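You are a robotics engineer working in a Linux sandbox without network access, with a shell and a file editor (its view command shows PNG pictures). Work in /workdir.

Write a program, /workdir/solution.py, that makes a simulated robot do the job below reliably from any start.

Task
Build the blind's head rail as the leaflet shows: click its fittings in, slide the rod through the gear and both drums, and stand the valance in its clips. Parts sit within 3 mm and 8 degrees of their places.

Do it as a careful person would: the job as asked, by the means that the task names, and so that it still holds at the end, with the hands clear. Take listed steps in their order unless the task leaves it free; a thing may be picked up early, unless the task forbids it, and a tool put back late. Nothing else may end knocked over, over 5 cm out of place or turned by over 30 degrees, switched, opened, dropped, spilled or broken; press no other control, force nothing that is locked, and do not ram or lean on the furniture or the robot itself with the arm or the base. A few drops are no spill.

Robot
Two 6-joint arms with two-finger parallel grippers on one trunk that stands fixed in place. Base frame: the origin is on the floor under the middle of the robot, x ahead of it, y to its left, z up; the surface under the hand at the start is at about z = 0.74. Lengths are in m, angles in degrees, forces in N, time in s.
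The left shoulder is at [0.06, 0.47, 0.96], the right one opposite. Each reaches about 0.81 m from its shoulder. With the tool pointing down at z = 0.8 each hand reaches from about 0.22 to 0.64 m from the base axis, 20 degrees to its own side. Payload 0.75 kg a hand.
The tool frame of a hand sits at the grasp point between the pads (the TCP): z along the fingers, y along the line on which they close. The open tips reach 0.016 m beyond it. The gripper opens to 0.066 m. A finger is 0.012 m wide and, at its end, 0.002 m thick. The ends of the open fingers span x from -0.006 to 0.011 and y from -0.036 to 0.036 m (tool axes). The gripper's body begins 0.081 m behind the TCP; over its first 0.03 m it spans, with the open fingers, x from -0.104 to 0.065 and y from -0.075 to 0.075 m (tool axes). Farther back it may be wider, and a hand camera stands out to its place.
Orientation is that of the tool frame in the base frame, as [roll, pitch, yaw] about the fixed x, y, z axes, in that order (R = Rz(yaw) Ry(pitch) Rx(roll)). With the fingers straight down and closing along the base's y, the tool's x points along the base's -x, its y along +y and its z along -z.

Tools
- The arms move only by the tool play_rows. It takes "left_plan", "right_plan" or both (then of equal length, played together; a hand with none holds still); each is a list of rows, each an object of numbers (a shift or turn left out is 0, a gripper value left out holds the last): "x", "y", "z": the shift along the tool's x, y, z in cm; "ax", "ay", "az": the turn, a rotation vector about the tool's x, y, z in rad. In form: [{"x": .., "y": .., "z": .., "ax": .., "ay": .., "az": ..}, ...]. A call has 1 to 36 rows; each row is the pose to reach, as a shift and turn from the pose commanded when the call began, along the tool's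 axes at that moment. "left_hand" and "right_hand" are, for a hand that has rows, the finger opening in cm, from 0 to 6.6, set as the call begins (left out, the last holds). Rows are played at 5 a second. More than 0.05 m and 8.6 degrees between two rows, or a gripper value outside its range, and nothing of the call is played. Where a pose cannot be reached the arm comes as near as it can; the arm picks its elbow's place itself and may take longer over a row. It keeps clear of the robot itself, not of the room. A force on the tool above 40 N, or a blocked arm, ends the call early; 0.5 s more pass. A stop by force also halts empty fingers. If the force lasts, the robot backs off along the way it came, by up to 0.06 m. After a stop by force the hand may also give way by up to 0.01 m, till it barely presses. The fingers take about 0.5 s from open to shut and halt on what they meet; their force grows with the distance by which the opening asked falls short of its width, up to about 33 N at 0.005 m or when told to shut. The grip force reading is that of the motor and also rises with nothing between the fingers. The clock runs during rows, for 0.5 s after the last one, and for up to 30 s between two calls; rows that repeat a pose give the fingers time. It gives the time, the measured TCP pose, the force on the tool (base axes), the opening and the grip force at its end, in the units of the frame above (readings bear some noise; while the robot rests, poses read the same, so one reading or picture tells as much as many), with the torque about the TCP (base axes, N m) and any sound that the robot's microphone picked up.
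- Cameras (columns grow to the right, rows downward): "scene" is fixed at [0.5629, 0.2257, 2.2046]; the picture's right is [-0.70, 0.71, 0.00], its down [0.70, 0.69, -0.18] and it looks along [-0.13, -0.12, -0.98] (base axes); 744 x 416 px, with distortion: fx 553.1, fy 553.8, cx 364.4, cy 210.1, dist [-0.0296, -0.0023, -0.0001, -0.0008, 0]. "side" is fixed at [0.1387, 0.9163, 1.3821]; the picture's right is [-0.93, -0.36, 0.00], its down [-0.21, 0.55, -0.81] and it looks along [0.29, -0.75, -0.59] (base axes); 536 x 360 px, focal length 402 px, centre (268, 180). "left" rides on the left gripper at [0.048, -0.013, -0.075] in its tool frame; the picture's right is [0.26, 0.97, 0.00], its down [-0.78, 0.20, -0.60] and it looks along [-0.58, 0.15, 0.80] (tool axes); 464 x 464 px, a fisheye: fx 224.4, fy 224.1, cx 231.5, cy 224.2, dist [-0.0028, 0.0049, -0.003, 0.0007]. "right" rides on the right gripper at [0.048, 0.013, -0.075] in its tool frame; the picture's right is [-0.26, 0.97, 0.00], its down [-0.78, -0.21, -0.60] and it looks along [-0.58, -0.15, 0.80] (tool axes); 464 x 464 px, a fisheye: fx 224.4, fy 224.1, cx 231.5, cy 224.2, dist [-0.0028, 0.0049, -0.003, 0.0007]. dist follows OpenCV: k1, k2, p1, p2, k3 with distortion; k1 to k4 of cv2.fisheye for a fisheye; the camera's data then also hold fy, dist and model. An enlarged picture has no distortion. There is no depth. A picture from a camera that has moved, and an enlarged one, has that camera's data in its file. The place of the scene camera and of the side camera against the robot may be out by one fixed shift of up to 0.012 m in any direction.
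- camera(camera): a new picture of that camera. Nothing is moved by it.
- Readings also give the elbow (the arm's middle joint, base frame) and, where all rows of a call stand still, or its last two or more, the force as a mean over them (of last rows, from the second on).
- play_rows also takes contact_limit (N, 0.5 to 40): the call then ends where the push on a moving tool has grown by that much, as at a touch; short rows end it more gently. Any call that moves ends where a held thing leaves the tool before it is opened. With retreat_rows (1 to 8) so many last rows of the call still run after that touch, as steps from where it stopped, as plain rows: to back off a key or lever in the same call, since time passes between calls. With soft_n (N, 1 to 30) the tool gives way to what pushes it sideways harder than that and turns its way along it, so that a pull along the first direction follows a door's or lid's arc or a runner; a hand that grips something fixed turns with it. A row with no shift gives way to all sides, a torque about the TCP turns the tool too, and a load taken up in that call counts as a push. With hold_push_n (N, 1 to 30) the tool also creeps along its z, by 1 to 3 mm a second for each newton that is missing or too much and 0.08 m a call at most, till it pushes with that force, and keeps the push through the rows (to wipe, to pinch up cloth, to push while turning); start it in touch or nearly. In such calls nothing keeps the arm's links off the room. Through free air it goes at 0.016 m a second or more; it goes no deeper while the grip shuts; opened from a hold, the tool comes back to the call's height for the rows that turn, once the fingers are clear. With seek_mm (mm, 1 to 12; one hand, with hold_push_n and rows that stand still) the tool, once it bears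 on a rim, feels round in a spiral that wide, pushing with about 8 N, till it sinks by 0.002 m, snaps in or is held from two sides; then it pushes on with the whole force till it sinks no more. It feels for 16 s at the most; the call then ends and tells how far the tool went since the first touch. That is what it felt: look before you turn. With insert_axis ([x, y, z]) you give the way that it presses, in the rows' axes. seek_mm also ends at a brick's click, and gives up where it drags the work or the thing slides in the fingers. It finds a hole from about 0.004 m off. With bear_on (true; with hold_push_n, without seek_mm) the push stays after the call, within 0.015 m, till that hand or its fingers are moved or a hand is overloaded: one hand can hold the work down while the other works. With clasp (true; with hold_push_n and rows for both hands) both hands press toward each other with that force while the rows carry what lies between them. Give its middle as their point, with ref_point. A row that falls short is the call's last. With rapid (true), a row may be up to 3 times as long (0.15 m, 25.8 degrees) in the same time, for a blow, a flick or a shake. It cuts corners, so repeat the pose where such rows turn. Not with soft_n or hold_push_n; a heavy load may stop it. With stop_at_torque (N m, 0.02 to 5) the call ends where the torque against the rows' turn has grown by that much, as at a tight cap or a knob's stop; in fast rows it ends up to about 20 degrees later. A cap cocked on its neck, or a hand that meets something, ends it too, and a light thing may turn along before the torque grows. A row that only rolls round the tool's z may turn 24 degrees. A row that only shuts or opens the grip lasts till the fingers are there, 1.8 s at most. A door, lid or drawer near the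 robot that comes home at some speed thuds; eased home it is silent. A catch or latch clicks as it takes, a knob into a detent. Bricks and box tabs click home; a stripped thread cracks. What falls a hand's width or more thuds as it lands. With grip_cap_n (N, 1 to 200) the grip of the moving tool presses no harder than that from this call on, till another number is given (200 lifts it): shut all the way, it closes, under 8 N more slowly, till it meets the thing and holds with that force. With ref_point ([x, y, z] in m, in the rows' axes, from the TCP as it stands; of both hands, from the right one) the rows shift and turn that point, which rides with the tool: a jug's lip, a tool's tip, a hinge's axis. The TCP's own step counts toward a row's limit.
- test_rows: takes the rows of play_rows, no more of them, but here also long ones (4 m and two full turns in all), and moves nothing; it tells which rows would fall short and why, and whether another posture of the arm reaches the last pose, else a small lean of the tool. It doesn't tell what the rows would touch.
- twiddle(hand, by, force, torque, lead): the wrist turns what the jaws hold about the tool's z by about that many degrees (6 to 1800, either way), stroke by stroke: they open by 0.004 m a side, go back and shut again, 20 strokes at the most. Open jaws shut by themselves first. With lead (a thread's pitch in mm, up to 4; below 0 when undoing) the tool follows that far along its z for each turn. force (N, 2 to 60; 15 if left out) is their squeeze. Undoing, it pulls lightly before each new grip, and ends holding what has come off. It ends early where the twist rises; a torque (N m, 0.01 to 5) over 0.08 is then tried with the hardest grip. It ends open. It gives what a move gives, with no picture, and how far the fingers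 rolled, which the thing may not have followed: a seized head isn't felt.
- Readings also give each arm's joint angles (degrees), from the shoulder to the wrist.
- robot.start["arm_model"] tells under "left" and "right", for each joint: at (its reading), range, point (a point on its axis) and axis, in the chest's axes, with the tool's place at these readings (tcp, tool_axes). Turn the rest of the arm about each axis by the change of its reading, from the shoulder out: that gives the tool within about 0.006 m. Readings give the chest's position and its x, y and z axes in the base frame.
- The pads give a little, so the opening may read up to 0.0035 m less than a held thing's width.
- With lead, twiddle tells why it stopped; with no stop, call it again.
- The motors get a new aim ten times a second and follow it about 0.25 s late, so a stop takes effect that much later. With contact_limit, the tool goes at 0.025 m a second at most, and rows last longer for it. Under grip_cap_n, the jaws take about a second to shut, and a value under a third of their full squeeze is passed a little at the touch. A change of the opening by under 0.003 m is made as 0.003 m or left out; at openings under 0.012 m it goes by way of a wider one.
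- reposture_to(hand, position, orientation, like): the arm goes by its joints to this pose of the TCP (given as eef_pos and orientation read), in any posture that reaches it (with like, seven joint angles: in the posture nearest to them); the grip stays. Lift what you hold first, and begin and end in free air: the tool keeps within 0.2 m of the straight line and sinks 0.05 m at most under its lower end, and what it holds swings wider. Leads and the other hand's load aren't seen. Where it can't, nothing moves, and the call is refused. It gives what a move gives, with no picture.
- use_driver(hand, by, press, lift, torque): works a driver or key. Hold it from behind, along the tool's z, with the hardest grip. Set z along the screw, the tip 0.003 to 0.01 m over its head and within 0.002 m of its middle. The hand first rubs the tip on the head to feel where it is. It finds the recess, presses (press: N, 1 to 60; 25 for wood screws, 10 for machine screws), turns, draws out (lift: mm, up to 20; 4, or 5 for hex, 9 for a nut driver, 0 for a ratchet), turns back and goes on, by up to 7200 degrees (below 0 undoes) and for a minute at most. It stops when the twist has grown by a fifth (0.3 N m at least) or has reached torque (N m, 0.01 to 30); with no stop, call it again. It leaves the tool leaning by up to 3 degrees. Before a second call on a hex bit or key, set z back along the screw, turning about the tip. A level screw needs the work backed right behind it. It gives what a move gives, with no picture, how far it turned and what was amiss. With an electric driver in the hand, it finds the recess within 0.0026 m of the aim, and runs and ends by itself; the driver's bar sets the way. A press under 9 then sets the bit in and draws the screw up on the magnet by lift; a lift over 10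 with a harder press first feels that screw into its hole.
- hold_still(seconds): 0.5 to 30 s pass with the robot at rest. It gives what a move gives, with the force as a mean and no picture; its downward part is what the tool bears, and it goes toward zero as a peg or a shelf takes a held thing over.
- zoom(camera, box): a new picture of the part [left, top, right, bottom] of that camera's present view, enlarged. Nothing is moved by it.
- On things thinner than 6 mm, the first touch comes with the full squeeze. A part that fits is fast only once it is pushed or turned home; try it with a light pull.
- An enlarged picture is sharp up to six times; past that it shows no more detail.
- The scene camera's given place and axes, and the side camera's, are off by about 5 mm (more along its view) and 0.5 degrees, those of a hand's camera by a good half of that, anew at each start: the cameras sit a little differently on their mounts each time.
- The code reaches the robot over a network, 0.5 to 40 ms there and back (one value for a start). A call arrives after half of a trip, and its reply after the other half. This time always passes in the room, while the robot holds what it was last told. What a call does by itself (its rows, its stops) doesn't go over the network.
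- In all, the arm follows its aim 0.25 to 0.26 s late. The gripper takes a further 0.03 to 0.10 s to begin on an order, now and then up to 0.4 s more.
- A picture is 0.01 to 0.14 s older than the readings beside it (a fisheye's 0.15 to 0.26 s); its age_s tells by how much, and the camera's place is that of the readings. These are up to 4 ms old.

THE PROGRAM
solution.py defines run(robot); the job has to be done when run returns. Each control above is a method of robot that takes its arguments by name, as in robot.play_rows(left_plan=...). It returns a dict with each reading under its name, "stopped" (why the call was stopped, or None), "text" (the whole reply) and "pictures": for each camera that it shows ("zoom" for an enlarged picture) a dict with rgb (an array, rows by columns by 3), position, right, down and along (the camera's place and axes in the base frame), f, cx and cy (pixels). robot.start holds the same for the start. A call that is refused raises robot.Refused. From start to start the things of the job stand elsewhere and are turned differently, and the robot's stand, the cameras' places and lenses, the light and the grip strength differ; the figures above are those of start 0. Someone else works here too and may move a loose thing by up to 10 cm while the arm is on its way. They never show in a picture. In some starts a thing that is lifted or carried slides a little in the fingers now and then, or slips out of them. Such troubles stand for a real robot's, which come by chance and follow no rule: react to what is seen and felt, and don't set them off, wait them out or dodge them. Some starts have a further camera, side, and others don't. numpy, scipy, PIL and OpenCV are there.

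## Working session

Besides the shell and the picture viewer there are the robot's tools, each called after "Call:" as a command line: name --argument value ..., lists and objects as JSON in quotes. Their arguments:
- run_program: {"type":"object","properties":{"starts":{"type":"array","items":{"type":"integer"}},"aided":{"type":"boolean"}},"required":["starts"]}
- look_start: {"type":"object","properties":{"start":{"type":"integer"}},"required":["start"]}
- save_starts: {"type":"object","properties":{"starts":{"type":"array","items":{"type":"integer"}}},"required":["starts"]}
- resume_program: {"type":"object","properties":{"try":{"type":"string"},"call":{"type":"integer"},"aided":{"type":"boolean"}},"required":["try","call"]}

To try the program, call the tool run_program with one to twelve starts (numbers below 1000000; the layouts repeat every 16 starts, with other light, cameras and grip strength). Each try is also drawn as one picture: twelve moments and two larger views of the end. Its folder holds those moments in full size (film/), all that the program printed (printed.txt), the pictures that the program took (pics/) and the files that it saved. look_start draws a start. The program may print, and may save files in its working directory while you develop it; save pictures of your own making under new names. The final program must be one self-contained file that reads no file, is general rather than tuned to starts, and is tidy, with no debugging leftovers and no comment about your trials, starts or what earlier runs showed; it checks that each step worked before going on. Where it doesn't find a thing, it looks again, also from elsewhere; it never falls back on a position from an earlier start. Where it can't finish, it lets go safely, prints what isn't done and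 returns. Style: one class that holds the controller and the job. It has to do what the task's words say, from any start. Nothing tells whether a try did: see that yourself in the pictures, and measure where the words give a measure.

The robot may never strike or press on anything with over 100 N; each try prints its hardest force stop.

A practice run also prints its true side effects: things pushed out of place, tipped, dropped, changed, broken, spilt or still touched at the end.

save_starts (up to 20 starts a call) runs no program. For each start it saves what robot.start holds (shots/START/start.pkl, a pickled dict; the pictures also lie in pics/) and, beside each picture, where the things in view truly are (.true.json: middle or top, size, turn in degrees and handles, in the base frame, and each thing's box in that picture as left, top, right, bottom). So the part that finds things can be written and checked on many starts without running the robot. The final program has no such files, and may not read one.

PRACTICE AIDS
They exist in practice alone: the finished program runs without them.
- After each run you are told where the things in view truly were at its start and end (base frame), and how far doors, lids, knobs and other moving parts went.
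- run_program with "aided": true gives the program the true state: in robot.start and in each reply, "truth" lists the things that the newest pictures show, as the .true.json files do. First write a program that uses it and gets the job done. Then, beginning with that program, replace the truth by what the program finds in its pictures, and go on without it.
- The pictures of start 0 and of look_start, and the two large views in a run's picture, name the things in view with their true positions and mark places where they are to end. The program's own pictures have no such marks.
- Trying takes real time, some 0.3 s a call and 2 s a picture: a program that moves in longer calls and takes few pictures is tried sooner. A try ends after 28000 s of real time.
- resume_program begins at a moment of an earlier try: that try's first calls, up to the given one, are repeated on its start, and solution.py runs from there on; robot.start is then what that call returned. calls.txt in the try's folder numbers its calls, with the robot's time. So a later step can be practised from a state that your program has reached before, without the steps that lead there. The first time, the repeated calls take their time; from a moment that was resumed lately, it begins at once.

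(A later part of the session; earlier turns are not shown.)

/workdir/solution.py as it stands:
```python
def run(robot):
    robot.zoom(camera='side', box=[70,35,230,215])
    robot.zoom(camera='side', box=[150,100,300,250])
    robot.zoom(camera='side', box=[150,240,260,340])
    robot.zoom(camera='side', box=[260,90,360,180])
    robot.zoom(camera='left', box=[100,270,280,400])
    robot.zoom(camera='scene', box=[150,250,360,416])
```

View /workdir/runs/002_start0/film.png

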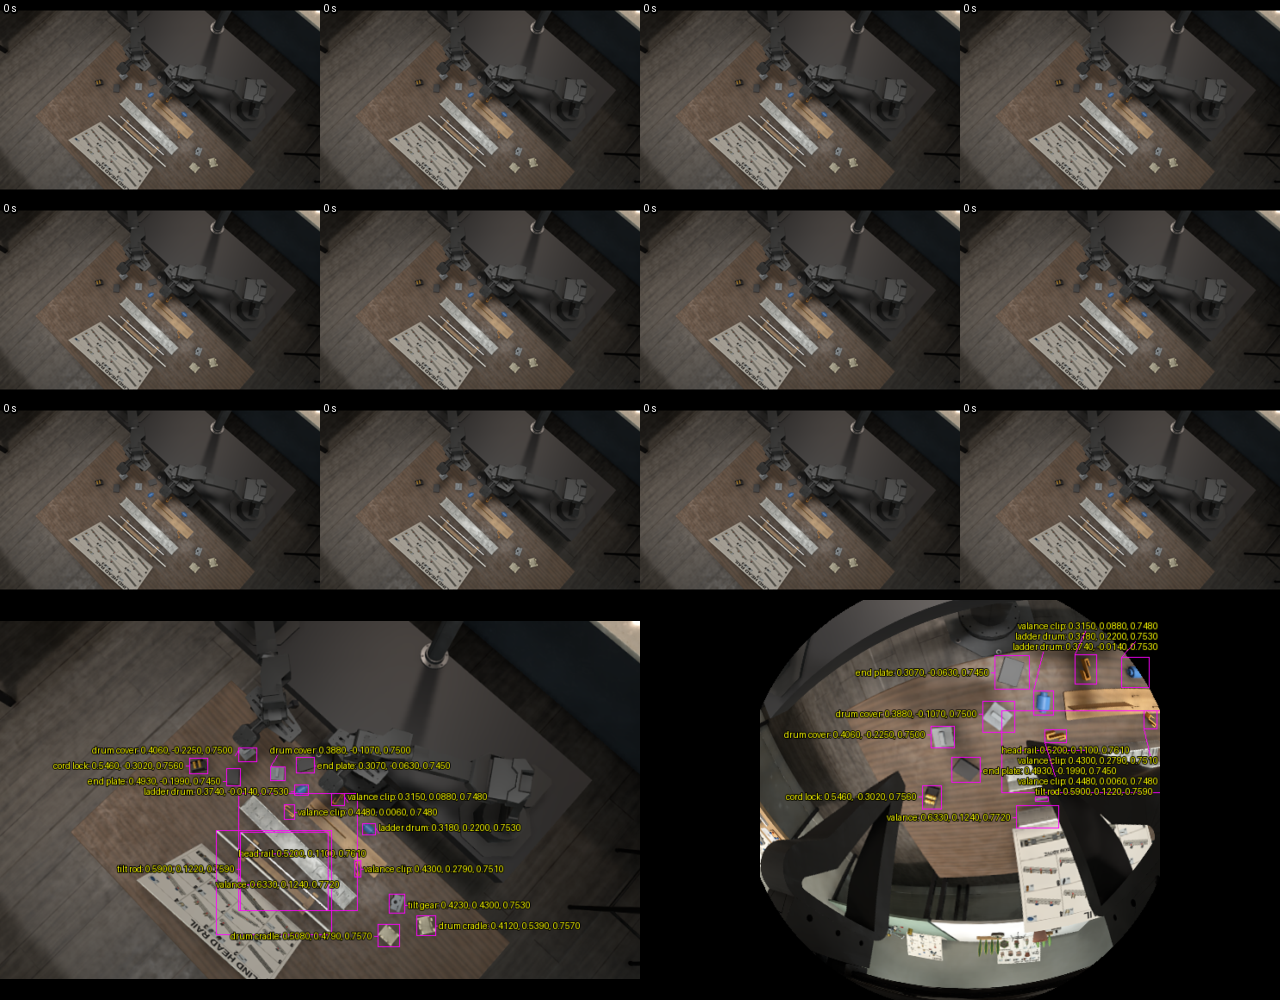

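```bash
cd /workdir; cat > lib0.py <<'E'
import numpy as np, cv2
from scipy.spatial.transform import Rotation as Rot
def Rrpy(o): return Rot.from_euler('xyz', o, degrees=True).as_matrix()
def Rz(a): return Rot.from_euler('z', a, degrees=True).as_matrix()
def Ry(a): return Rot.from_euler('y', a, degrees=True).as_matrix()
def Rx(a): return Rot.from_euler('x', a, degrees=True).as_matrix()
DOWN = np.diag([-1., 1., -1.])
class B:
    def __init__(s, robot):
        s.r = robot; s.last = robot.start
        s.cmd = {h: (np.array(s.last[h+'_eef_pos']), Rrpy(s.last[h+'_orientation'])) for h in ('left','right')}
    def pose(s,h): return np.array(s.last[h+'_eef_pos']), Rrpy(s.last[h+'_orientation'])
    def move(s, h, p, R, step=0.04, astep=8, hand=None, hold=0, **kw):
        p=np.array(p,float)
        while True:
            p0,R0 = s.cmd[h]
            d = R0.T@(p-p0); rv = Rot.from_matrix(R0.T@R).as_rotvec()
            n = max(1,int(np.ceil(max(np.linalg.norm(d)/step, np.degrees(np.linalg.norm(rv))/astep))))
            m=min(n,36-hold)
            rows=[]
            for i in list(range(1,m+1))+[m]*hold:
                t=i/n; rows.append(dict(x=100*d[0]*t,y=100*d[1]*t,z=100*d[2]*t,ax=rv[0]*t,ay=rv[1]*t,az=rv[2]*t))
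            a={h+'_plan':rows}
            if hand is not None: a[h+'_hand']=hand
            s.last=s.r.play_rows(**a,**kw)
            s.cmd[h]=(p0+R0@d*m/n, R0@Rot.from_rotvec(rv*m/n).as_matrix())
            if m==n or s.last['stopped']: return s.last
    def zoom_at(s,cam,P,half,pic):
        u=project(pic,np.array(P)[None])[0]
        return s.r.zoom(camera=cam,box=[int(u[0]-half),int(u[1]-half),int(u[0]+half),int(u[1]+half)])
def project(pic,P):
    Rc=np.array([pic['right'],pic['down'],pic['along']]); q=(np.asarray(P)-pic['position'])@Rc.T
    x=q[...,0]/q[...,2]; y=q[...,1]/q[...,2]
    if pic.get('model')=='fisheye':
        r=np.hypot(q[...,0],q[...,1])+1e-12; th=np.arctan2(r,q[...,2]); k=pic['dist']
        td=th*(1+k[0]*th**2+k[1]*th**4+k[2]*th**6+k[3]*th**8); x=q[...,0]/r*td; y=q[...,1]/r*td
    elif pic.get('model')=='radial':
        k=pic['dist']; r2=x*x+y*y; g=1+k[0]*r2+k[1]*r2**2+k[4]*r2**3
        x,y=x*g+2*k[2]*x*y+k[3]*(r2+2*x*x), y*g+k[2]*(r2+2*y*y)+2*k[3]*x*y
    return np.stack([pic['f']*x+pic['cx'],pic.get('fy',pic['f'])*y+pic['cy']],-1)
E
cat lib0.py > solution.py; cat >> solution.py <<'E'
def run(robot):
    b=B(robot)
    r=b.move('left',[0.58,0.2,1.0],Ry(-25)@DOWN)
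    print(r['text']); print(r['pictures'].keys())
    r=robot.camera(camera='left'); print(r['text'])
    r=robot.camera(camera='scene')
E
```

```text
(no output)
```

Call:
run_program --starts '[4]'

```text
start 4: the program ran to its end; ended at 2 s after 3 calls; force stops 0; side effects: none; picture: runs/003_start4/film.png
truly, at the start (base frame, m): head rail middle [0.52, 0.16, 0.761], turned -90.0 degrees; ladder drum middle [0.445, 0.114, 0.753], turned 165.0 degrees; ladder drum middle [0.354, 0.373, 0.759], turned -63.0 degrees; tilt rod middle [0.589, 0.171, 0.759], turned -89.0 degrees; valance middle [0.632, 0.172, 0.772], turned -89.0 degrees; tilt gear middle [0.358, 0.513, 0.753], turned -139.0 degrees; cord lock middle [0.587, -0.107, 0.756], turned 169.0 degrees; drum cradle middle [0.462, 0.497, 0.757], turned -29.0 degrees; drum cover middle [0.426, -0.022, 0.75], turned -113.0 degrees; end plate middle [0.422, -0.102, 0.745], turned -8.0 degrees; drum cradle middle [0.454, 0.231, 0.757], turned 176.0 degrees; drum cover middle [0.387, -0.175, 0.75], turned 53.0 degrees; end plate middle [0.511, -0.221, 0.745], turned -6.0 degrees; valance clip middle [0.338, 0.319, 0.751], turned -177.0 degrees; valance clip middle [0.292, 0.372, 0.748], turned 26.0 degrees; valance clip middle [0.312, 0.146, 0.748], turned 39.0 degrees
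truly, at the end (base frame, m): head rail middle [0.52, 0.16, 0.761], turned -90.0 degrees; ladder drum middle [0.445, 0.114, 0.753], turned 165.0 degrees; ladder drum middle [0.354, 0.373, 0.759], turned -63.0 degrees; tilt rod middle [0.589, 0.171, 0.759], turned -89.0 degrees; valance middle [0.632, 0.172, 0.772], turned -89.0 degrees; tilt gear middle [0.358, 0.513, 0.753], turned -139.0 degrees; cord lock middle [0.587, -0.107, 0.756], turned 169.0 degrees; drum cradle middle [0.462, 0.497, 0.757], turned -29.0 degrees; drum cover middle [0.426, -0.022, 0.75], turned -113.0 degrees; end plate middle [0.422, -0.102, 0.745], turned -8.0 degrees; drum cradle middle [0.454, 0.231, 0.757], turned 176.0 degrees; drum cover middle [0.387, -0.175, 0.75], turned 53.0 degrees; end plate middle [0.511, -0.221, 0.745], turned -6.0 degrees; valance clip middle [0.338, 0.319, 0.751], turned -177.0 degrees; valance clip middle [0.292, 0.372, 0.748], turned 26.0 degrees; valance clip middle [0.312, 0.146, 0.748], turned 39.0 degrees
time: 1.9
left_eef_pos: [0.5765, 0.2008, 0.9976]
left_orientation: [-179.7, 24.3, -179.8]
left_contact_force: [-10.2, 6.3, -3.3]
left_wrist_torque: [-0.07, 0.03, 0.06]
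left_grip_width: 0.066
left_finger_force: 0.0
left_joint angles: [31.7, 32.3, 0.0, 58.1, -13.2, 69.1, 34.3]
left_elbow: [0.2389, 0.3588, 1.1819]
right_eef_pos: [0.378, -0.1775, 0.9871]
right_orientation: [-179.1, -0.7, -179.8]
right_contact_force: [0.1, -0.2, -0.2]
right_wrist_torque: [0.01, 0.07, 0.03]
right_grip_width: 0.066
right_finger_force: 0.1
right_joint angles: [42.7, 15.9, 0.0, 82.7, -0.2, 82.5, 42.5]
right_elbow: [0.1631, -0.3751, 1.2321]
left joints allow a turn about the tool's z of: [210.0, -140.0]
chest position: [-0.0001, -0.0002, 0.9599]
chest axes: [[1.0, 0.0, 0.0], [0.0, 1.0, 0.0], [0.0, 0.0, 1.0]]
dict_keys([])
taken
```

```bash
cd /workdir; ls runs/003_start4/pics; cat runs/003_start4/pics/002_left.json
```

```text
000_left.json
000_left.png
000_right.json
000_right.png
000_scene.json
000_scene.png
000_side.json
000_side.png
002_left.json
002_left.png
003_scene.json
003_scene.png
{"position": [0.5029, 0.1881, 1.0452], "right": [-0.2356, 0.9655, -0.1109], "down": [0.4603, 0.2112, 0.8623], "along": [0.856, 0.1522, -0.4941], "f": 224.4, "cx": 231.5, "cy": 224.2, "fy": 224.1, "dist": [-0.0028, 0.0049, -0.003, 0.0007], "model": "fisheye", "age_s": 0.198}
```

View /workdir/runs/003_start4/pics/002_left.png

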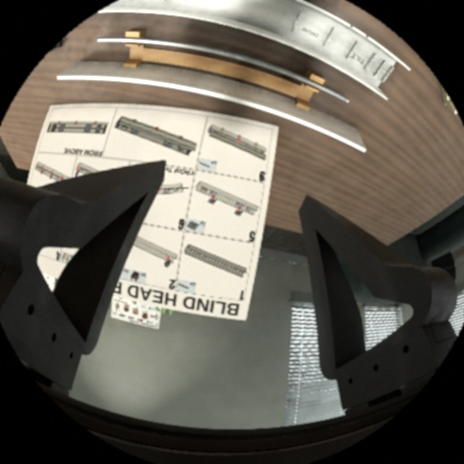

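```bash
cd /workdir; cat lib0.py > solution.py; cat >> solution.py <<'E'
def run(robot):
    b=B(robot)
    for y in (0.22,0.12,0.02):
        r=b.move('left',[0.66,y,1.08],Ry(-58)@DOWN)
        r=robot.camera(camera='left')
        for v in (60,120,180):
            for u in (140,205,270):
                robot.zoom(camera='left',box=[u-40,v-40,u+40,v+40]) if y==0.12 and False else None
        robot.zoom(camera='left',box=[110,20,330,240])
E
```

```text
(no output)
```

Call:
run_program --starts '[4]'

```text
start 4: the program ran to its end; ended at 5 s after 9 calls; force stops 0; side effects: none; picture: runs/004_start4/film.png
truly, at the start (base frame, m): head rail middle [0.52, 0.16, 0.761], turned -90.0 degrees; ladder drum middle [0.445, 0.114, 0.753], turned 165.0 degrees; ladder drum middle [0.354, 0.373, 0.759], turned -63.0 degrees; tilt rod middle [0.589, 0.171, 0.759], turned -89.0 degrees; valance middle [0.632, 0.172, 0.772], turned -89.0 degrees; tilt gear middle [0.358, 0.513, 0.753], turned -139.0 degrees; cord lock middle [0.587, -0.107, 0.756], turned 169.0 degrees; drum cradle middle [0.462, 0.497, 0.757], turned -29.0 degrees; drum cover middle [0.426, -0.022, 0.75], turned -113.0 degrees; end plate middle [0.422, -0.102, 0.745], turned -8.0 degrees; drum cradle middle [0.454, 0.231, 0.757], turned 176.0 degrees; drum cover middle [0.387, -0.175, 0.75], turned 53.0 degrees; end plate middle [0.511, -0.221, 0.745], turned -6.0 degrees; valance clip middle [0.338, 0.319, 0.751], turned -177.0 degrees; valance clip middle [0.292, 0.372, 0.748], turned 26.0 degrees; valance clip middle [0.312, 0.146, 0.748], turned 39.0 degrees
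truly, at the end (base frame, m): head rail middle [0.52, 0.16, 0.761], turned -90.0 degrees; ladder drum middle [0.445, 0.114, 0.753], turned 165.0 degrees; ladder drum middle [0.354, 0.373, 0.759], turned -63.0 degrees; tilt rod middle [0.589, 0.171, 0.759], turned -89.0 degrees; valance middle [0.632, 0.172, 0.772], turned -89.0 degrees; tilt gear middle [0.358, 0.513, 0.753], turned -139.0 degrees; cord lock middle [0.587, -0.107, 0.756], turned 169.0 degrees; drum cradle middle [0.462, 0.497, 0.757], turned -29.0 degrees; drum cover middle [0.426, -0.022, 0.75], turned -113.0 degrees; end plate middle [0.422, -0.102, 0.745], turned -8.0 degrees; drum cradle middle [0.454, 0.231, 0.757], turned 176.0 degrees; drum cover middle [0.387, -0.175, 0.75], turned 53.0 degrees; end plate middle [0.511, -0.221, 0.745], turned -6.0 degrees; valance clip middle [0.338, 0.319, 0.751], turned -177.0 degrees; valance clip middle [0.292, 0.372, 0.748], turned 26.0 degrees; valance clip middle [0.312, 0.146, 0.748], turned 39.0 degrees
```

```bash
cd /workdir; cat > mont.py <<'E'
import sys,cv2,numpy as np,glob
def mont(files,cols,out,scale=1.0,rot=False,label=True):
    ims=[]
    for f in files:
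        im=cv2.imread(f) if isinstance(f,str) else f
        if rot: im=cv2.rotate(im,cv2.ROTATE_180)
        if scale!=1: im=cv2.resize(im,None,fx=scale,fy=scale,interpolation=cv2.INTER_CUBIC if scale>1 else cv2.INTER_AREA)
        im=im.copy()
        if label and isinstance(f,str): cv2.putText(im,f.split('/')[-1][:-4],(3,14),0,0.5,(0,255,255),1)
        ims.append(im)
    H=max(i.shape[0] for i in ims); W=max(i.shape[1] for i in ims)
    rows=(len(ims)+cols-1)//cols
    g=np.zeros((rows*H,cols*W,3),np.uint8)
    for k,i in enumerate(ims): g[k//cols*H:k//cols*H+i.shape[0],k%cols*W:k%cols*W+i.shape[1]]=i
    cv2.imwrite(out,g)
if __name__=='__main__':
    mont(sys.argv[4:],int(sys.argv[1]),'v/m.png',float(sys.argv[2]),sys.argv[3]=='r')
E
d=$(ls -d runs/* | tail -1); python3 mont.py 2 1 r $(ls $d/pics/0*.png | grep -v 000_)
```

```text
(no output)
```

View /workdir/v/m.png

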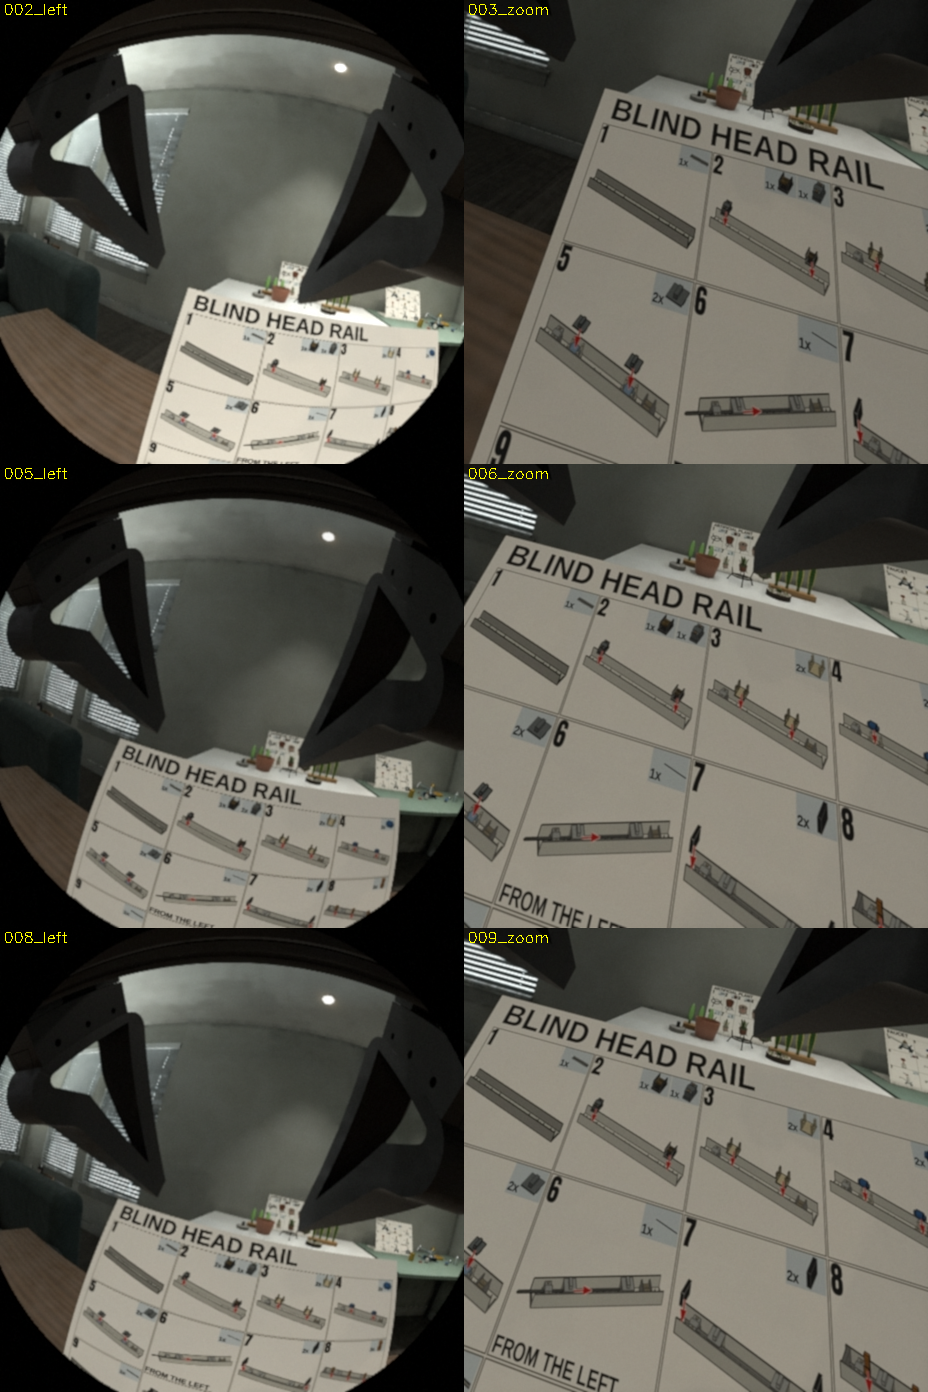

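```bash
cd /workdir; cat lib0.py > solution.py; cat >> solution.py <<'E'
def run(robot):
    b=B(robot)
    r=b.move('left',[0.64,0.10,1.0],Ry(-52)@DOWN)
    r=robot.camera(camera='left')
    for v in (45,105,165,215):
        for u in range(70,400,60):
            try: robot.zoom(camera='left',box=[u-36,v-36,u+36,v+36])
            except robot.Refused as e: print(e)
E
cat > stitch.py <<'E'
import sys,glob,json,cv2,numpy as np
from lib0 import *
def load(f):
    p=json.load(open(f[:-4]+'.json')); p={k:(np.array(v) if isinstance(v,list) else v) for k,v in p.items()}; p['rgb']=cv2.imread(f); return p
def stitch(files,along,down,f,W,H):
    along=np.array(along,float); along/=np.linalg.norm(along); down=np.array(down,float); down-=along*(down@along); down/=np.linalg.norm(down); right=np.cross(down,along)
    u,v=np.meshgrid(np.arange(W)-W/2,np.arange(H)-H/2); D=along+u[...,None]/f*right+v[...,None]/f*down
    acc=np.zeros((H,W,3),np.float32); ws=np.zeros((H,W),np.float32)
    for fn in files:
        p=load(fn); uv=project(p,p['position']+D).astype(np.float32); h,w=p['rgb'].shape[:2]
        wt=np.clip(np.minimum(np.minimum(uv[...,0],w-1-uv[...,0]),np.minimum(uv[...,1],h-1-uv[...,1])),0,None)**3*(D@p['along']>0)
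        acc+=cv2.remap(p['rgb'],uv[...,0],uv[...,1],cv2.INTER_CUBIC)*wt[...,None]; ws+=wt
    return (acc/(ws[...,None]+1e-9)).clip(0,255).astype(np.uint8)
E
```

```text
(no output)
```

Call:
run_program --starts '[4]'

```text
start 4: the program ran to its end; ended at 4 s after 26 calls; force stops 0; side effects: none; picture: runs/005_start4/film.png
truly, at the start (base frame, m): head rail middle [0.52, 0.16, 0.761], turned -90.0 degrees; ladder drum middle [0.445, 0.114, 0.753], turned 165.0 degrees; ladder drum middle [0.354, 0.373, 0.759], turned -63.0 degrees; tilt rod middle [0.589, 0.171, 0.759], turned -89.0 degrees; valance middle [0.632, 0.172, 0.772], turned -89.0 degrees; tilt gear middle [0.358, 0.513, 0.753], turned -139.0 degrees; cord lock middle [0.587, -0.107, 0.756], turned 169.0 degrees; drum cradle middle [0.462, 0.497, 0.757], turned -29.0 degrees; drum cover middle [0.426, -0.022, 0.75], turned -113.0 degrees; end plate middle [0.422, -0.102, 0.745], turned -8.0 degrees; drum cradle middle [0.454, 0.231, 0.757], turned 176.0 degrees; drum cover middle [0.387, -0.175, 0.75], turned 53.0 degrees; end plate middle [0.511, -0.221, 0.745], turned -6.0 degrees; valance clip middle [0.338, 0.319, 0.751], turned -177.0 degrees; valance clip middle [0.292, 0.372, 0.748], turned 26.0 degrees; valance clip middle [0.312, 0.146, 0.748], turned 39.0 degrees
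truly, at the end (base frame, m): head rail middle [0.52, 0.16, 0.761], turned -90.0 degrees; ladder drum middle [0.445, 0.114, 0.753], turned 165.0 degrees; ladder drum middle [0.354, 0.373, 0.759], turned -63.0 degrees; tilt rod middle [0.589, 0.171, 0.759], turned -89.0 degrees; valance middle [0.632, 0.172, 0.772], turned -89.0 degrees; tilt gear middle [0.358, 0.513, 0.753], turned -139.0 degrees; cord lock middle [0.587, -0.107, 0.756], turned 169.0 degrees; drum cradle middle [0.462, 0.497, 0.757], turned -29.0 degrees; drum cover middle [0.426, -0.022, 0.75], turned -113.0 degrees; end plate middle [0.422, -0.102, 0.745], turned -8.0 degrees; drum cradle middle [0.454, 0.231, 0.757], turned 176.0 degrees; drum cover middle [0.387, -0.175, 0.75], turned 53.0 degrees; end plate middle [0.511, -0.221, 0.745], turned -6.0 degrees; valance clip middle [0.338, 0.319, 0.751], turned -177.0 degrees; valance clip middle [0.292, 0.372, 0.748], turned 26.0 degrees; valance clip middle [0.312, 0.146, 0.748], turned 39.0 degrees
```

```bash
cd /workdir; d=$(ls -d runs/* | tail -1); python3 -c "
from stitch import *
im=stitch(sorted(glob.glob('$d/pics/*zoom.png')),[0.8,0,-0.52],[0,0,-1],1150,2000,1500)
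cv2.imwrite('v/leaf.png',np.clip(im*1.5,0,255).astype(np.uint8))"
```

```text
(no output)
```

View /workdir/v/leaf.png

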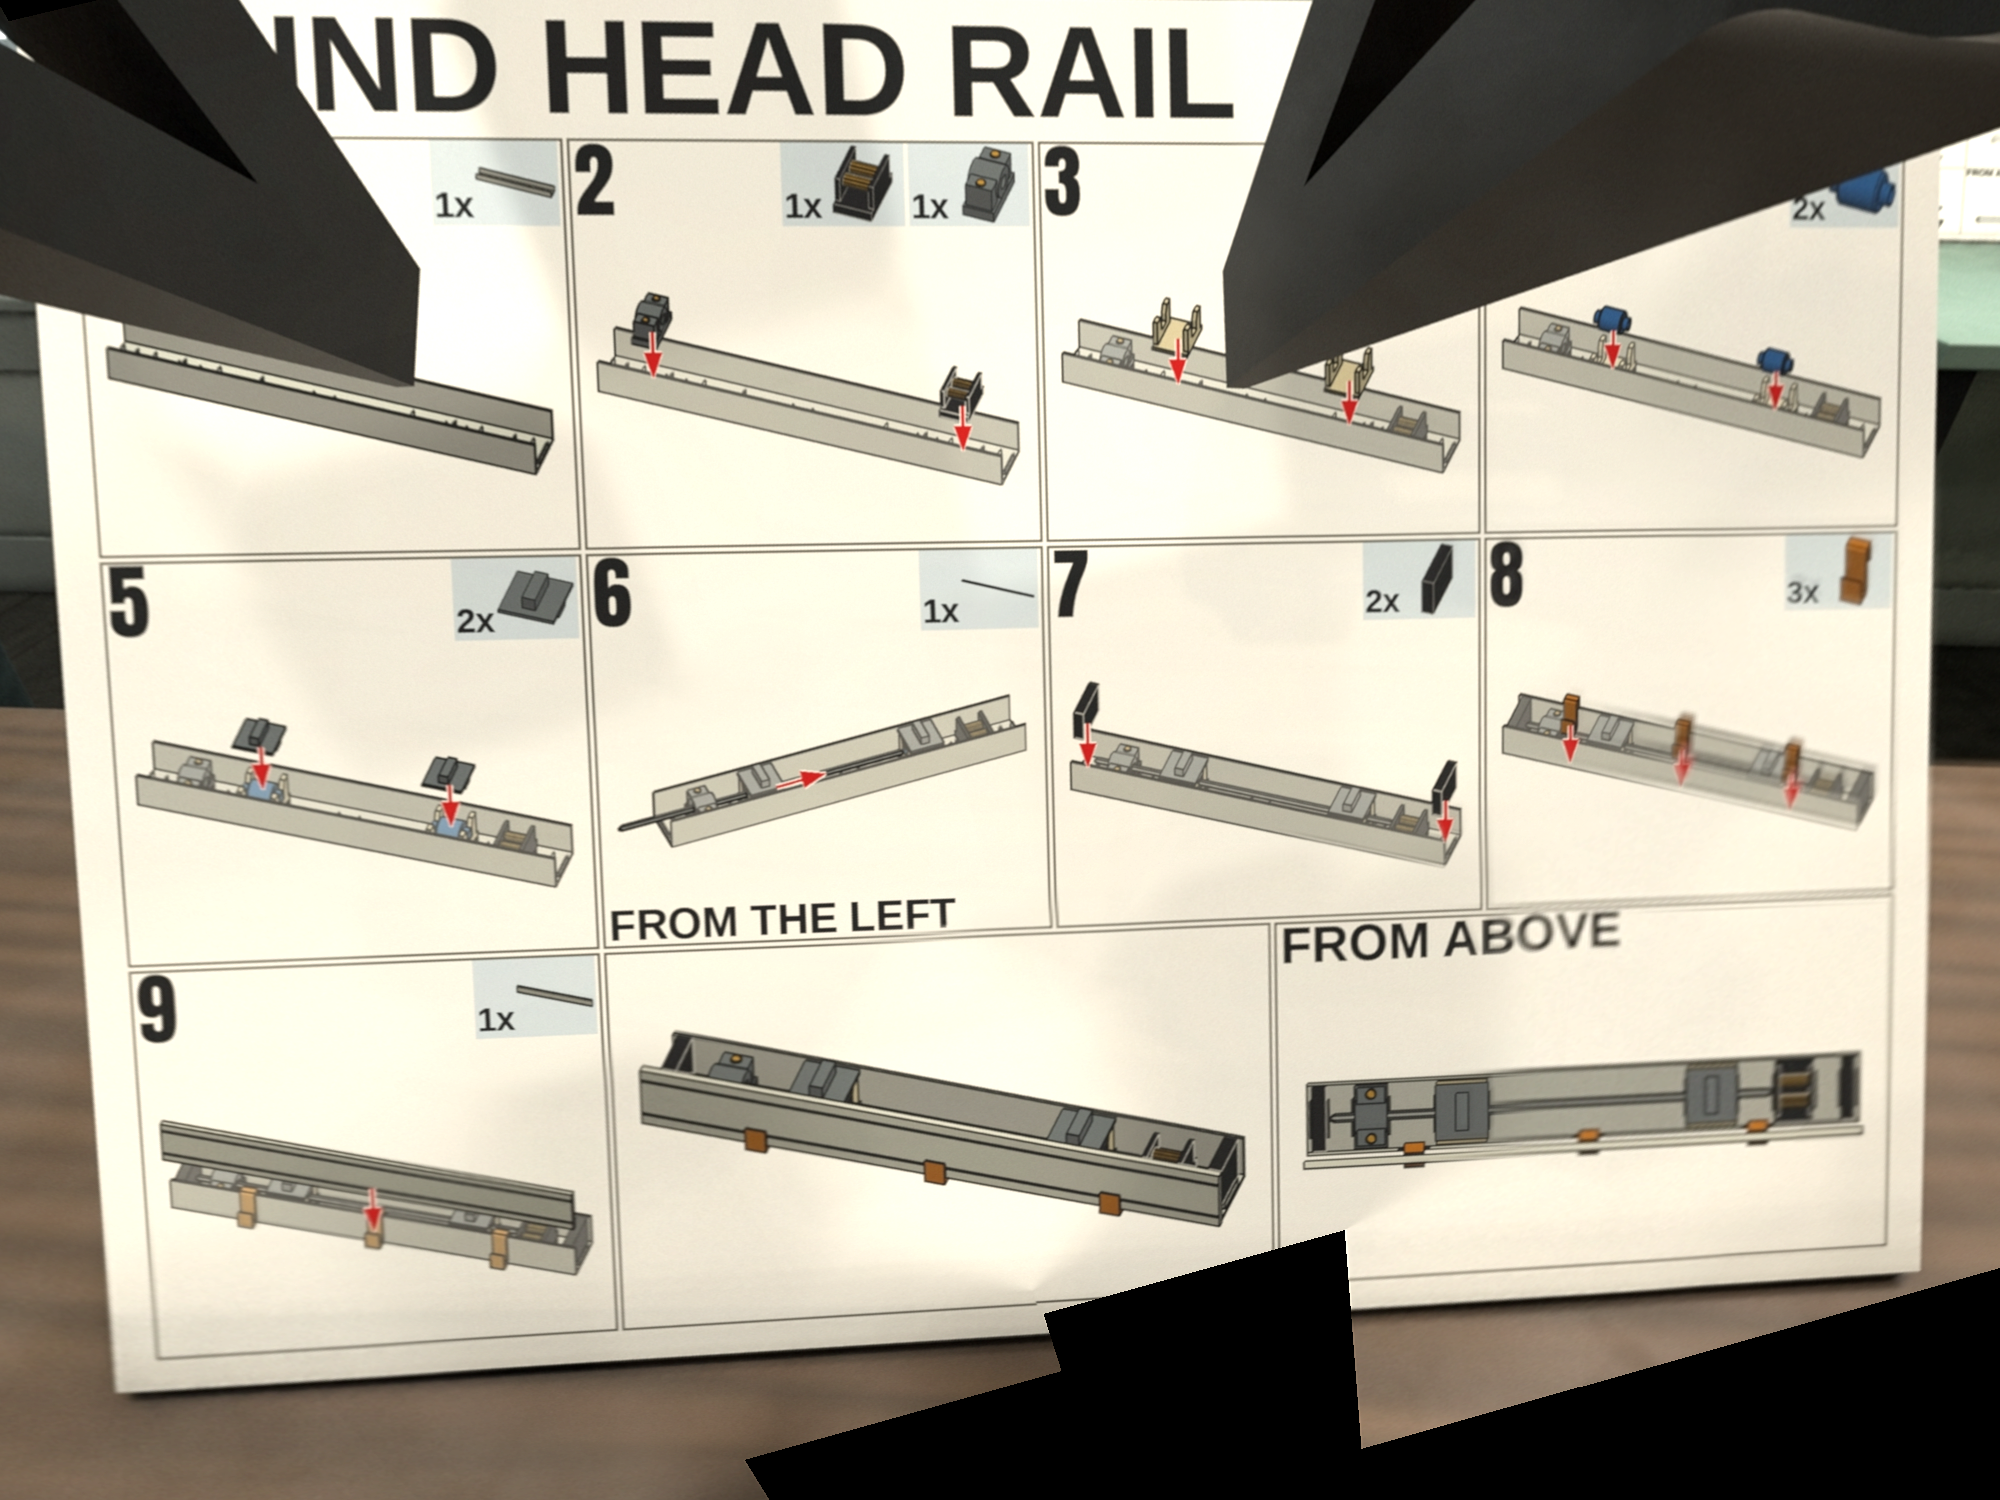

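```bash
cd /workdir; cat > truth.py <<'E'
import json,glob
def truth(i):
    T={}
    for f in glob.glob(f'shots/{i}/pics/*.true.json'):
        for t in json.load(open(f))['things']: T[(t['name'],tuple(t['centre']))]=t
    return [T[k] for k in sorted(T)]
E
python3 -c "
from truth import *
import collections
D=collections.defaultdict(list)
for i in range(16):
    T=truth(i); print(i,len(T),end='; ')
    for t in T: D[t['name']].append((i,t))
print()
for n,l in D.items():
    print(n,set(tuple(t['size']) for i,t in l), set(k for i,t in l for k in t))
    print('  '+' | '.join(f\"{i}:{t['centre'][0]:.2f},{t['centre'][1]:.2f},{t['centre'][2]:.3f} y{t['yaw']:.0f} t{t['tilt']}\" for i,t in l))
"
```

```text
0 16; 1 16; 2 16; 3 16; 4 16; 5 16; 6 16; 7 16; 8 16; 9 16; 10 16; 11 16; 12 16; 13 16; 14 16; 15 16; 
cord lock {(0.032, 0.05, 0.032)} {'box', 'name', 'yaw', 'foot_top_z', 'size', 'centre', 'tilt'}
  0:0.55,-0.30,0.756 y-121 t0 | 1:0.27,-0.09,0.756 y-141 t0 | 2:0.47,-0.09,0.756 y-53 t0 | 3:0.33,-0.07,0.756 y-21 t0 | 4:0.59,-0.11,0.756 y169 t0 | 5:0.28,-0.24,0.756 y-11 t0 | 6:0.54,-0.26,0.756 y113 t0 | 7:0.29,0.12,0.756 y5 t0 | 8:0.49,-0.30,0.756 y83 t0 | 9:0.30,-0.23,0.756 y-47 t0 | 10:0.42,-0.02,0.756 y-142 t0 | 11:0.46,-0.28,0.756 y4 t0 | 12:0.30,0.02,0.756 y-82 t0 | 13:0.47,-0.11,0.756 y127 t0 | 14:0.58,-0.17,0.756 y-78 t0 | 15:0.33,-0.04,0.756 y-103 t0
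drum cover {(0.042, 0.044, 0.02)} {'box', 'name', 'yaw', 'foot_top_z', 'size', 'centre', 'tilt'}
  0:0.39,-0.11,0.750 y-49 t0 | 0:0.41,-0.23,0.750 y82 t0 | 1:0.37,-0.19,0.750 y-90 t0 | 1:0.43,-0.21,0.750 y106 t0 | 2:0.32,-0.14,0.750 y132 t0 | 2:0.33,0.03,0.750 y22 t0 | 3:0.21,-0.12,0.750 y170 t0 | 3:0.41,-0.23,0.750 y-102 t0 | 4:0.39,-0.17,0.750 y53 t0 | 4:0.43,-0.02,0.750 y-113 t0 | 5:0.21,0.23,0.750 y73 t0 | 5:0.31,-0.14,0.750 y33 t0 | 6:0.44,-0.21,0.750 y115 t0 | 6:0.45,-0.04,0.750 y-92 t0 | 7:0.34,-0.07,0.750 y-100 t0 | 7:0.61,-0.03,0.750 y56 t0 | 8:0.43,-0.20,0.750 y72 t0 | 8:0.63,-0.21,0.750 y102 t0 | 9:0.31,-0.02,0.750 y84 t0 | 9:0.44,-0.20,0.750 y-175 t0 | 10:0.43,-0.18,0.750 y18 t0 | 10:0.65,-0.18,0.750 y170 t0 | 11:0.32,-0.09,0.750 y2 t0 | 11:0.42,-0.11,0.750 y84 t0 | 12:0.38,-0.04,0.750 y94 t0 | 12:0.52,-0.17,0.750 y-74 t0 | 13:0.26,0.32,0.750 y-9 t0 | 13:0.41,-0.22,0.750 y-33 t0 | 14:0.29,-0.31,0.750 y-166 t0 | 14:0.44,-0.27,0.750 y-78 t0 | 15:0.24,-0.12,0.750 y102 t0 | 15:0.56,-0.27,0.750 y53 t0
drum cradle {(0.04, 0.05, 0.035)} {'box', 'name', 'yaw', 'foot_top_z', 'size', 'centre', 'tilt'}
  0:0.41,0.54,0.757 y-33 t0 | 0:0.51,0.48,0.757 y2 t0 | 1:0.22,0.65,0.757 y105 t0 | 1:0.54,0.41,0.757 y-53 t0 | 2:0.35,0.69,0.757 y-159 t0 | 2:0.44,0.69,0.757 y148 t0 | 3:0.28,0.36,0.757 y-151 t0 | 3:0.40,0.56,0.757 y120 t0 | 4:0.45,0.23,0.757 y176 t0 | 4:0.46,0.50,0.757 y-29 t0 | 5:0.27,0.66,0.757 y-64 t0 | 5:0.43,0.59,0.757 y-81 t0 | 6:0.52,0.59,0.757 y94 t0 | 6:0.54,0.36,0.757 y179 t0 | 7:0.32,0.59,0.757 y31 t0 | 7:0.44,0.66,0.757 y-118 t0 | 8:0.33,0.46,0.757 y17 t0 | 8:0.53,0.41,0.757 y169 t0 | 9:0.39,0.41,0.757 y128 t0 | 9:0.57,0.42,0.757 y-93 t0 | 10:0.41,0.38,0.757 y-22 t0 | 10:0.51,0.41,0.757 y117 t0 | 11:0.38,0.33,0.757 y99 t0 | 11:0.41,0.56,0.757 y-79 t0 | 12:0.44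,0.58,0.757 y76 t0 | 12:0.46,0.49,0.757 y120 t0 | 13:0.37,0.45,0.757 y-37 t0 | 13:0.55,0.44,0.757 y-94 t0 | 14:0.28,0.42,0.757 y-67 t0 | 14:0.39,0.38,0.757 y19 t0 | 15:0.24,0.58,0.757 y118 t0 | 15:0.37,0.68,0.757 y81 t0
end plate {(0.011, 0.051, 0.037)} {'box', 'name', 'yaw', 'foot_top_z', 'size', 'centre', 'tilt'}
  0:0.31,-0.06,0.745 y61 t90 | 0:0.49,-0.20,0.745 y130 t90 | 1:0.28,-0.30,0.745 y101 t90 | 1:0.58,-0.19,0.745 y9 t90 | 2:0.36,0.13,0.745 y96 t90 | 2:0.64,-0.09,0.745 y7 t90 | 3:0.26,-0.23,0.745 y-150 t90 | 3:0.58,-0.17,0.745 y156 t90 | 4:0.42,-0.10,0.745 y-8 t90 | 4:0.51,-0.22,0.745 y-6 t90 | 5:0.41,-0.25,0.745 y144 t90 | 5:0.51,-0.18,0.745 y145 t90 | 6:0.33,-0.11,0.745 y-19 t90 | 6:0.44,-0.10,0.745 y166 t90 | 7:0.25,-0.10,0.745 y127 t90 | 7:0.42,-0.08,0.745 y-170 t90 | 8:0.28,-0.30,0.745 y165 t90 | 8:0.39,-0.07,0.745 y6 t90 | 9:0.46,-0.31,0.745 y157 t90 | 9:0.50,-0.14,0.745 y8 t90 | 10:0.34,-0.23,0.745 y-136 t90 | 10:0.34,-0.11,0.745 y37 t90 | 11:0.30,0.10,0.745 y103 t90 | 11:0.39,-0.26,0.745 y-139 t90 | 12:0.39,-0.14,0.745 y-131 t90 | 12:0.55,-0.09,0.745 y-126 t90 | 13:0.27,-0.01,0.745 y-99 t90 | 13:0.29,-0.16,0.745 y156 t90 | 14:0.28,-0.20,0.745 y-172 t90 | 14:0.51,-0.32,0.745 y-153 t90 | 15:0.32,-0.21,0.745 y-78 t90 | 15:0.34,-0.12,0.745 y166 t90
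head rail {(0.444, 0.057, 0.043)} {'box', 'name', 'yaw', 'foot_top_z', 'size', 'centre', 'tilt'}
  0:0.52,0.11,0.761 y-90 t0 | 1:0.43,0.08,0.761 y-90 t0 | 2:0.52,0.24,0.761 y-90 t0 | 3:0.42,0.06,0.761 y-90 t0 | 4:0.52,0.16,0.761 y-90 t0 | 5:0.41,0.27,0.761 y-91 t0 | 6:0.52,0.06,0.761 y-90 t0 | 7:0.42,0.26,0.761 y-93 t0 | 8:0.46,0.10,0.761 y-90 t0 | 9:0.42,0.11,0.761 y-90 t0 | 10:0.53,0.06,0.761 y-91 t0 | 11:0.52,0.06,0.761 y-90 t0 | 12:0.47,0.16,0.761 y-90 t0 | 13:0.48,0.20,0.761 y-90 t0 | 14:0.42,0.11,0.761 y-90 t0 | 15:0.42,0.13,0.761 y-90 t0
ladder drum {(0.04, 0.025, 0.025)} {'box', 'name', 'yaw', 'foot_top_z', 'size', 'centre', 'tilt'}
  0:0.32,0.22,0.753 y-87 t0 | 0:0.37,-0.01,0.753 y166 t0 | 1:0.27,0.50,0.753 y69 t0 | 1:0.34,-0.01,0.753 y161 t0 | 2:0.30,0.59,0.753 y116 t0 | 2:0.31,0.35,0.753 y124 t46 | 3:0.21,0.34,0.753 y1 t0 | 3:0.23,0.20,0.753 y-100 t0 | 4:0.35,0.37,0.759 y-63 t0 | 4:0.45,0.11,0.753 y165 t0 | 5:0.22,0.36,0.753 y-172 t0 | 5:0.35,0.50,0.753 y70 t0 | 6:0.45,0.10,0.753 y-98 t0 | 6:0.53,0.52,0.753 y-159 t0 | 7:0.22,0.45,0.753 y-149 t0 | 7:0.51,0.69,0.753 y-117 t0 | 8:0.41,0.48,0.753 y130 t0 | 8:0.44,0.38,0.753 y-131 t0 | 9:0.22,0.19,0.753 y-3 t0 | 9:0.35,0.08,0.753 y128 t0 | 10:0.34,0.43,0.753 y-56 t0 | 10:0.46,0.12,0.753 y122 t0 | 11:0.44,0.34,0.753 y110 t0 | 11:0.45,0.09,0.753 y101 t0 | 12:0.27,0.22,0.753 y76 t0 | 12:0.34,0.39,0.757 y104 t25 | 13:0.36,-0.09,0.753 y-74 t0 | 13:0.48,0.46,0.753 y168 t0 | 14:0.21,0.40,0.753 y-115 t0 | 14:0.52,0.39,0.753 y114 t0 | 15:0.20,0.35,0.753 y-94 t0 | 15:0.28,0.01,0.753 y-136 t174
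tilt gear {(0.026, 0.05, 0.033)} {'box', 'name', 'yaw', 'foot_top_z', 'size', 'centre', 'tilt'}
  0:0.42,0.43,0.753 y-68 t90 | 1:0.34,0.54,0.753 y69 t90 | 2:0.66,0.51,0.753 y76 t90 | 3:0.52,0.44,0.753 y-3 t90 | 4:0.36,0.51,0.753 y-139 t90 | 5:0.28,0.54,0.753 y-101 t90 | 6:0.41,0.33,0.753 y-6 t90 | 7:0.40,0.56,0.753 y176 t90 | 8:0.31,0.61,0.753 y-89 t90 | 9:0.28,0.39,0.753 y0 t90 | 10:0.51,0.63,0.753 y46 t90 | 11:0.50,0.44,0.753 y-78 t90 | 12:0.37,0.50,0.753 y97 t90 | 13:0.37,0.59,0.753 y-147 t90 | 14:0.30,0.51,0.753 y85 t90 | 15:0.26,0.45,0.753 y147 t90
tilt rod {(0.352, 0.007, 0.006)} {'box', 'name', 'yaw', 'foot_top_z', 'size', 'centre', 'tilt'}
  0:0.59,0.12,0.759 y-87 t0 | 1:0.49,0.12,0.759 y-90 t0 | 2:0.59,0.23,0.759 y-89 t0 | 3:0.48,0.06,0.759 y-90 t0 | 4:0.59,0.17,0.759 y-89 t0 | 5:0.49,0.16,0.759 y-88 t0 | 6:0.59,0.13,0.759 y-92 t0 | 7:0.49,0.26,0.759 y-90 t0 | 8:0.57,0.12,0.759 y-80 t0 | 9:0.50,0.16,0.759 y-89 t0 | 10:0.59,0.11,0.759 y-90 t0 | 11:0.59,0.12,0.759 y-90 t0 | 12:0.55,0.21,0.759 y-80 t0 | 13:0.55,0.16,0.759 y-91 t0 | 14:0.50,0.13,0.759 y-96 t0 | 15:0.51,0.24,0.759 y-84 t0
valance {(0.45, 0.006, 0.052)} {'box', 'name', 'yaw', 'foot_top_z', 'size', 'centre', 'tilt'}
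  0:0.63,0.12,0.772 y-87 t0 | 1:0.54,0.12,0.772 y-90 t0 | 2:0.64,0.23,0.772 y-89 t0 | 3:0.52,0.06,0.772 y-90 t0 | 4:0.63,0.17,0.772 y-89 t0 | 5:0.53,0.16,0.772 y-88 t0 | 6:0.63,0.13,0.772 y-92 t0 | 7:0.54,0.26,0.772 y-90 t0 | 8:0.61,0.13,0.772 y-80 t0 | 9:0.54,0.16,0.772 y-89 t0 | 10:0.64,0.11,0.772 y-90 t0 | 11:0.64,0.12,0.772 y-90 t0 | 12:0.60,0.21,0.772 y-80 t0 | 13:0.59,0.16,0.772 y-91 t0 | 14:0.54,0.12,0.772 y-96 t0 | 15:0.55,0.25,0.772 y-84 t0
valance clip {(0.016, 0.02, 0.042)} {'box', 'name', 'yaw', 'foot_top_z', 'size', 'centre', 'tilt'}
  0:0.32,0.09,0.748 y-75 t90 | 0:0.43,0.28,0.751 y1 t95 | 0:0.45,0.01,0.748 y-170 t90 | 1:0.21,0.10,0.748 y-105 t90 | 1:0.24,0.36,0.748 y126 t90 | 1:0.57,-0.07,0.748 y16 t90 | 2:0.33,0.22,0.748 y20 t90 | 2:0.42,0.57,0.748 y-25 t90 | 2:0.45,0.33,0.751 y-21 t90 | 3:0.24,0.06,0.753 y-163 t100 | 3:0.33,-0.15,0.748 y40 t90 | 3:0.35,0.16,0.748 y-57 t90 | 4:0.29,0.37,0.748 y26 t90 | 4:0.31,0.15,0.748 y39 t90 | 4:0.34,0.32,0.751 y-177 t101 | 5:0.26,-0.02,0.748 y126 t90 | 5:0.29,0.41,0.754 y140 t90 | 5:0.46,-0.08,0.748 y69 t90 | 6:0.32,0.19,0.748 y-155 t90 | 6:0.46,0.21,0.748 y77 t90 | 6:0.69,0.11,0.748 y14 t90 | 7:0.23,0.14,0.748 y-169 t90 | 7:0.26,-0.00,0.748 y124 t90 | 7:0.59,0.28,0.748 y95 t90 | 8:0.26,0.19,0.748 y-176 t90 | 8:0.27,0.28,0.748 y123 t90 | 8:0.38,0.19,0.754 y18 t90 | 9:0.22,-0.03,0.748 y172 t90 | 9:0.32,0.28,0.752 y-15 t90 | 9:0.33,-0.11,0.748 y-150 t90 | 10:0.32,0.18,0.748 y-125 t90 | 10:0.32,0.22,0.748 y131 t90 | 10:0.69,0.20,0.748 y-71 t90 | 11:0.31,0.03,0.748 y-144 t90 | 11:0.39,-0.16,0.748 y-96 t90 | 11:0.45,0.26,0.748 y149 t90 | 12:0.30,-0.15,0.748 y-74 t90 | 12:0.38,0.07,0.748 y-107 t90 | 12:0.47,0.42,0.748 y-113 t90 | 13:0.34,0.01,0.748 y-51 t90 | 13:0.37,0.15,0.752 y-4 t82 | 13:0.42,0.32,0.748 y-155 t90 | 14:0.21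,0.30,0.748 y-133 t90 | 14:0.31,-0.14,0.748 y65 t90 | 14:0.36,0.09,0.748 y-64 t90 | 15:0.35,0.35,0.748 y-103 t90 | 15:0.36,0.23,0.748 y10 t90 | 15:0.44,0.52,0.748 y127 t90
```

```bash
cd /workdir; cat lib0.py > solution.py; cat >> solution.py <<'E'
def run(robot):
    b=B(robot)
    T=robot.start['truth']; print(type(T), T if not isinstance(T,list) else T[0])
    pic=robot.start['pictures']['side']
    for t in T:
        if t['name'] in ('head rail',):
            for dy in (-0.18,-0.1,0,0.1,0.18):
                b.zoom_at('side',np.array(t['centre'])+[0,dy,0],28,pic)
        elif t['name'] not in('tilt rod','valance'):
            b.zoom_at('side',t['centre'],22,pic)
E
```

```text
(no output)
```

Call:
run_program --starts '[0]' --aided true

```text
start 0: the program ran to its end; ended at 0 s after 18 calls; force stops 0; side effects: none; picture: runs/006_start0/film.png
truly, at the start (base frame, m): head rail middle [0.52, 0.11, 0.761], turned -90.0 degrees; ladder drum middle [0.374, -0.014, 0.753], turned 166.0 degrees; ladder drum middle [0.318, 0.22, 0.753], turned -87.0 degrees; tilt rod middle [0.59, 0.122, 0.759], turned -87.0 degrees; valance middle [0.633, 0.124, 0.772], turned -87.0 degrees; tilt gear middle [0.423, 0.43, 0.753], turned -68.0 degrees; cord lock middle [0.546, -0.302, 0.756], turned -121.0 degrees; drum cradle middle [0.508, 0.479, 0.757], turned 2.0 degrees; drum cover middle [0.388, -0.107, 0.75], turned -49.0 degrees; end plate middle [0.493, -0.199, 0.745], turned 130.0 degrees; drum cradle middle [0.412, 0.539, 0.757], turned -33.0 degrees; drum cover middle [0.406, -0.225, 0.75], turned 82.0 degrees; end plate middle [0.307, -0.063, 0.745], turned 61.0 degrees; valance clip middle [0.43, 0.279, 0.751], turned 1.0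 degrees; valance clip middle [0.448, 0.006, 0.748], turned -170.0 degrees; valance clip middle [0.315, 0.088, 0.748], turned -75.0 degrees
truly, at the end (base frame, m): head rail middle [0.52, 0.11, 0.761], turned -90.0 degrees; ladder drum middle [0.374, -0.014, 0.753], turned 166.0 degrees; ladder drum middle [0.318, 0.22, 0.753], turned -87.0 degrees; tilt rod middle [0.59, 0.122, 0.759], turned -87.0 degrees; valance middle [0.633, 0.124, 0.772], turned -87.0 degrees; tilt gear middle [0.423, 0.43, 0.753], turned -68.0 degrees; cord lock middle [0.546, -0.302, 0.756], turned -121.0 degrees; drum cradle middle [0.508, 0.479, 0.757], turned 2.0 degrees; drum cover middle [0.388, -0.107, 0.75], turned -49.0 degrees; end plate middle [0.493, -0.199, 0.745], turned 130.0 degrees; drum cradle middle [0.412, 0.539, 0.757], turned -33.0 degrees; drum cover middle [0.406, -0.225, 0.75], turned 82.0 degrees; end plate middle [0.307, -0.063, 0.745], turned 61.0 degrees; valance clip middle [0.43, 0.279, 0.751], turned 1.0 degrees; valance clip middle [0.448, 0.006, 0.748], turned -170.0 degrees; valance clip middle [0.315, 0.088, 0.748], turned -75.0 degrees
<class 'list'> {'name': 'head rail', 'centre': [0.52, 0.11, 0.761], 'size': [0.444, 0.057, 0.043], 'yaw': -90.0, 'tilt': 0, 'foot_top_z': [0.74, 0.783]}
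```

```bash
cd /workdir; d=$(ls -d runs/* | tail -1); python3 mont.py 4 0.9 n $(ls $d/pics/0*.png | grep -v 000_)
```

```text
(no output)
```

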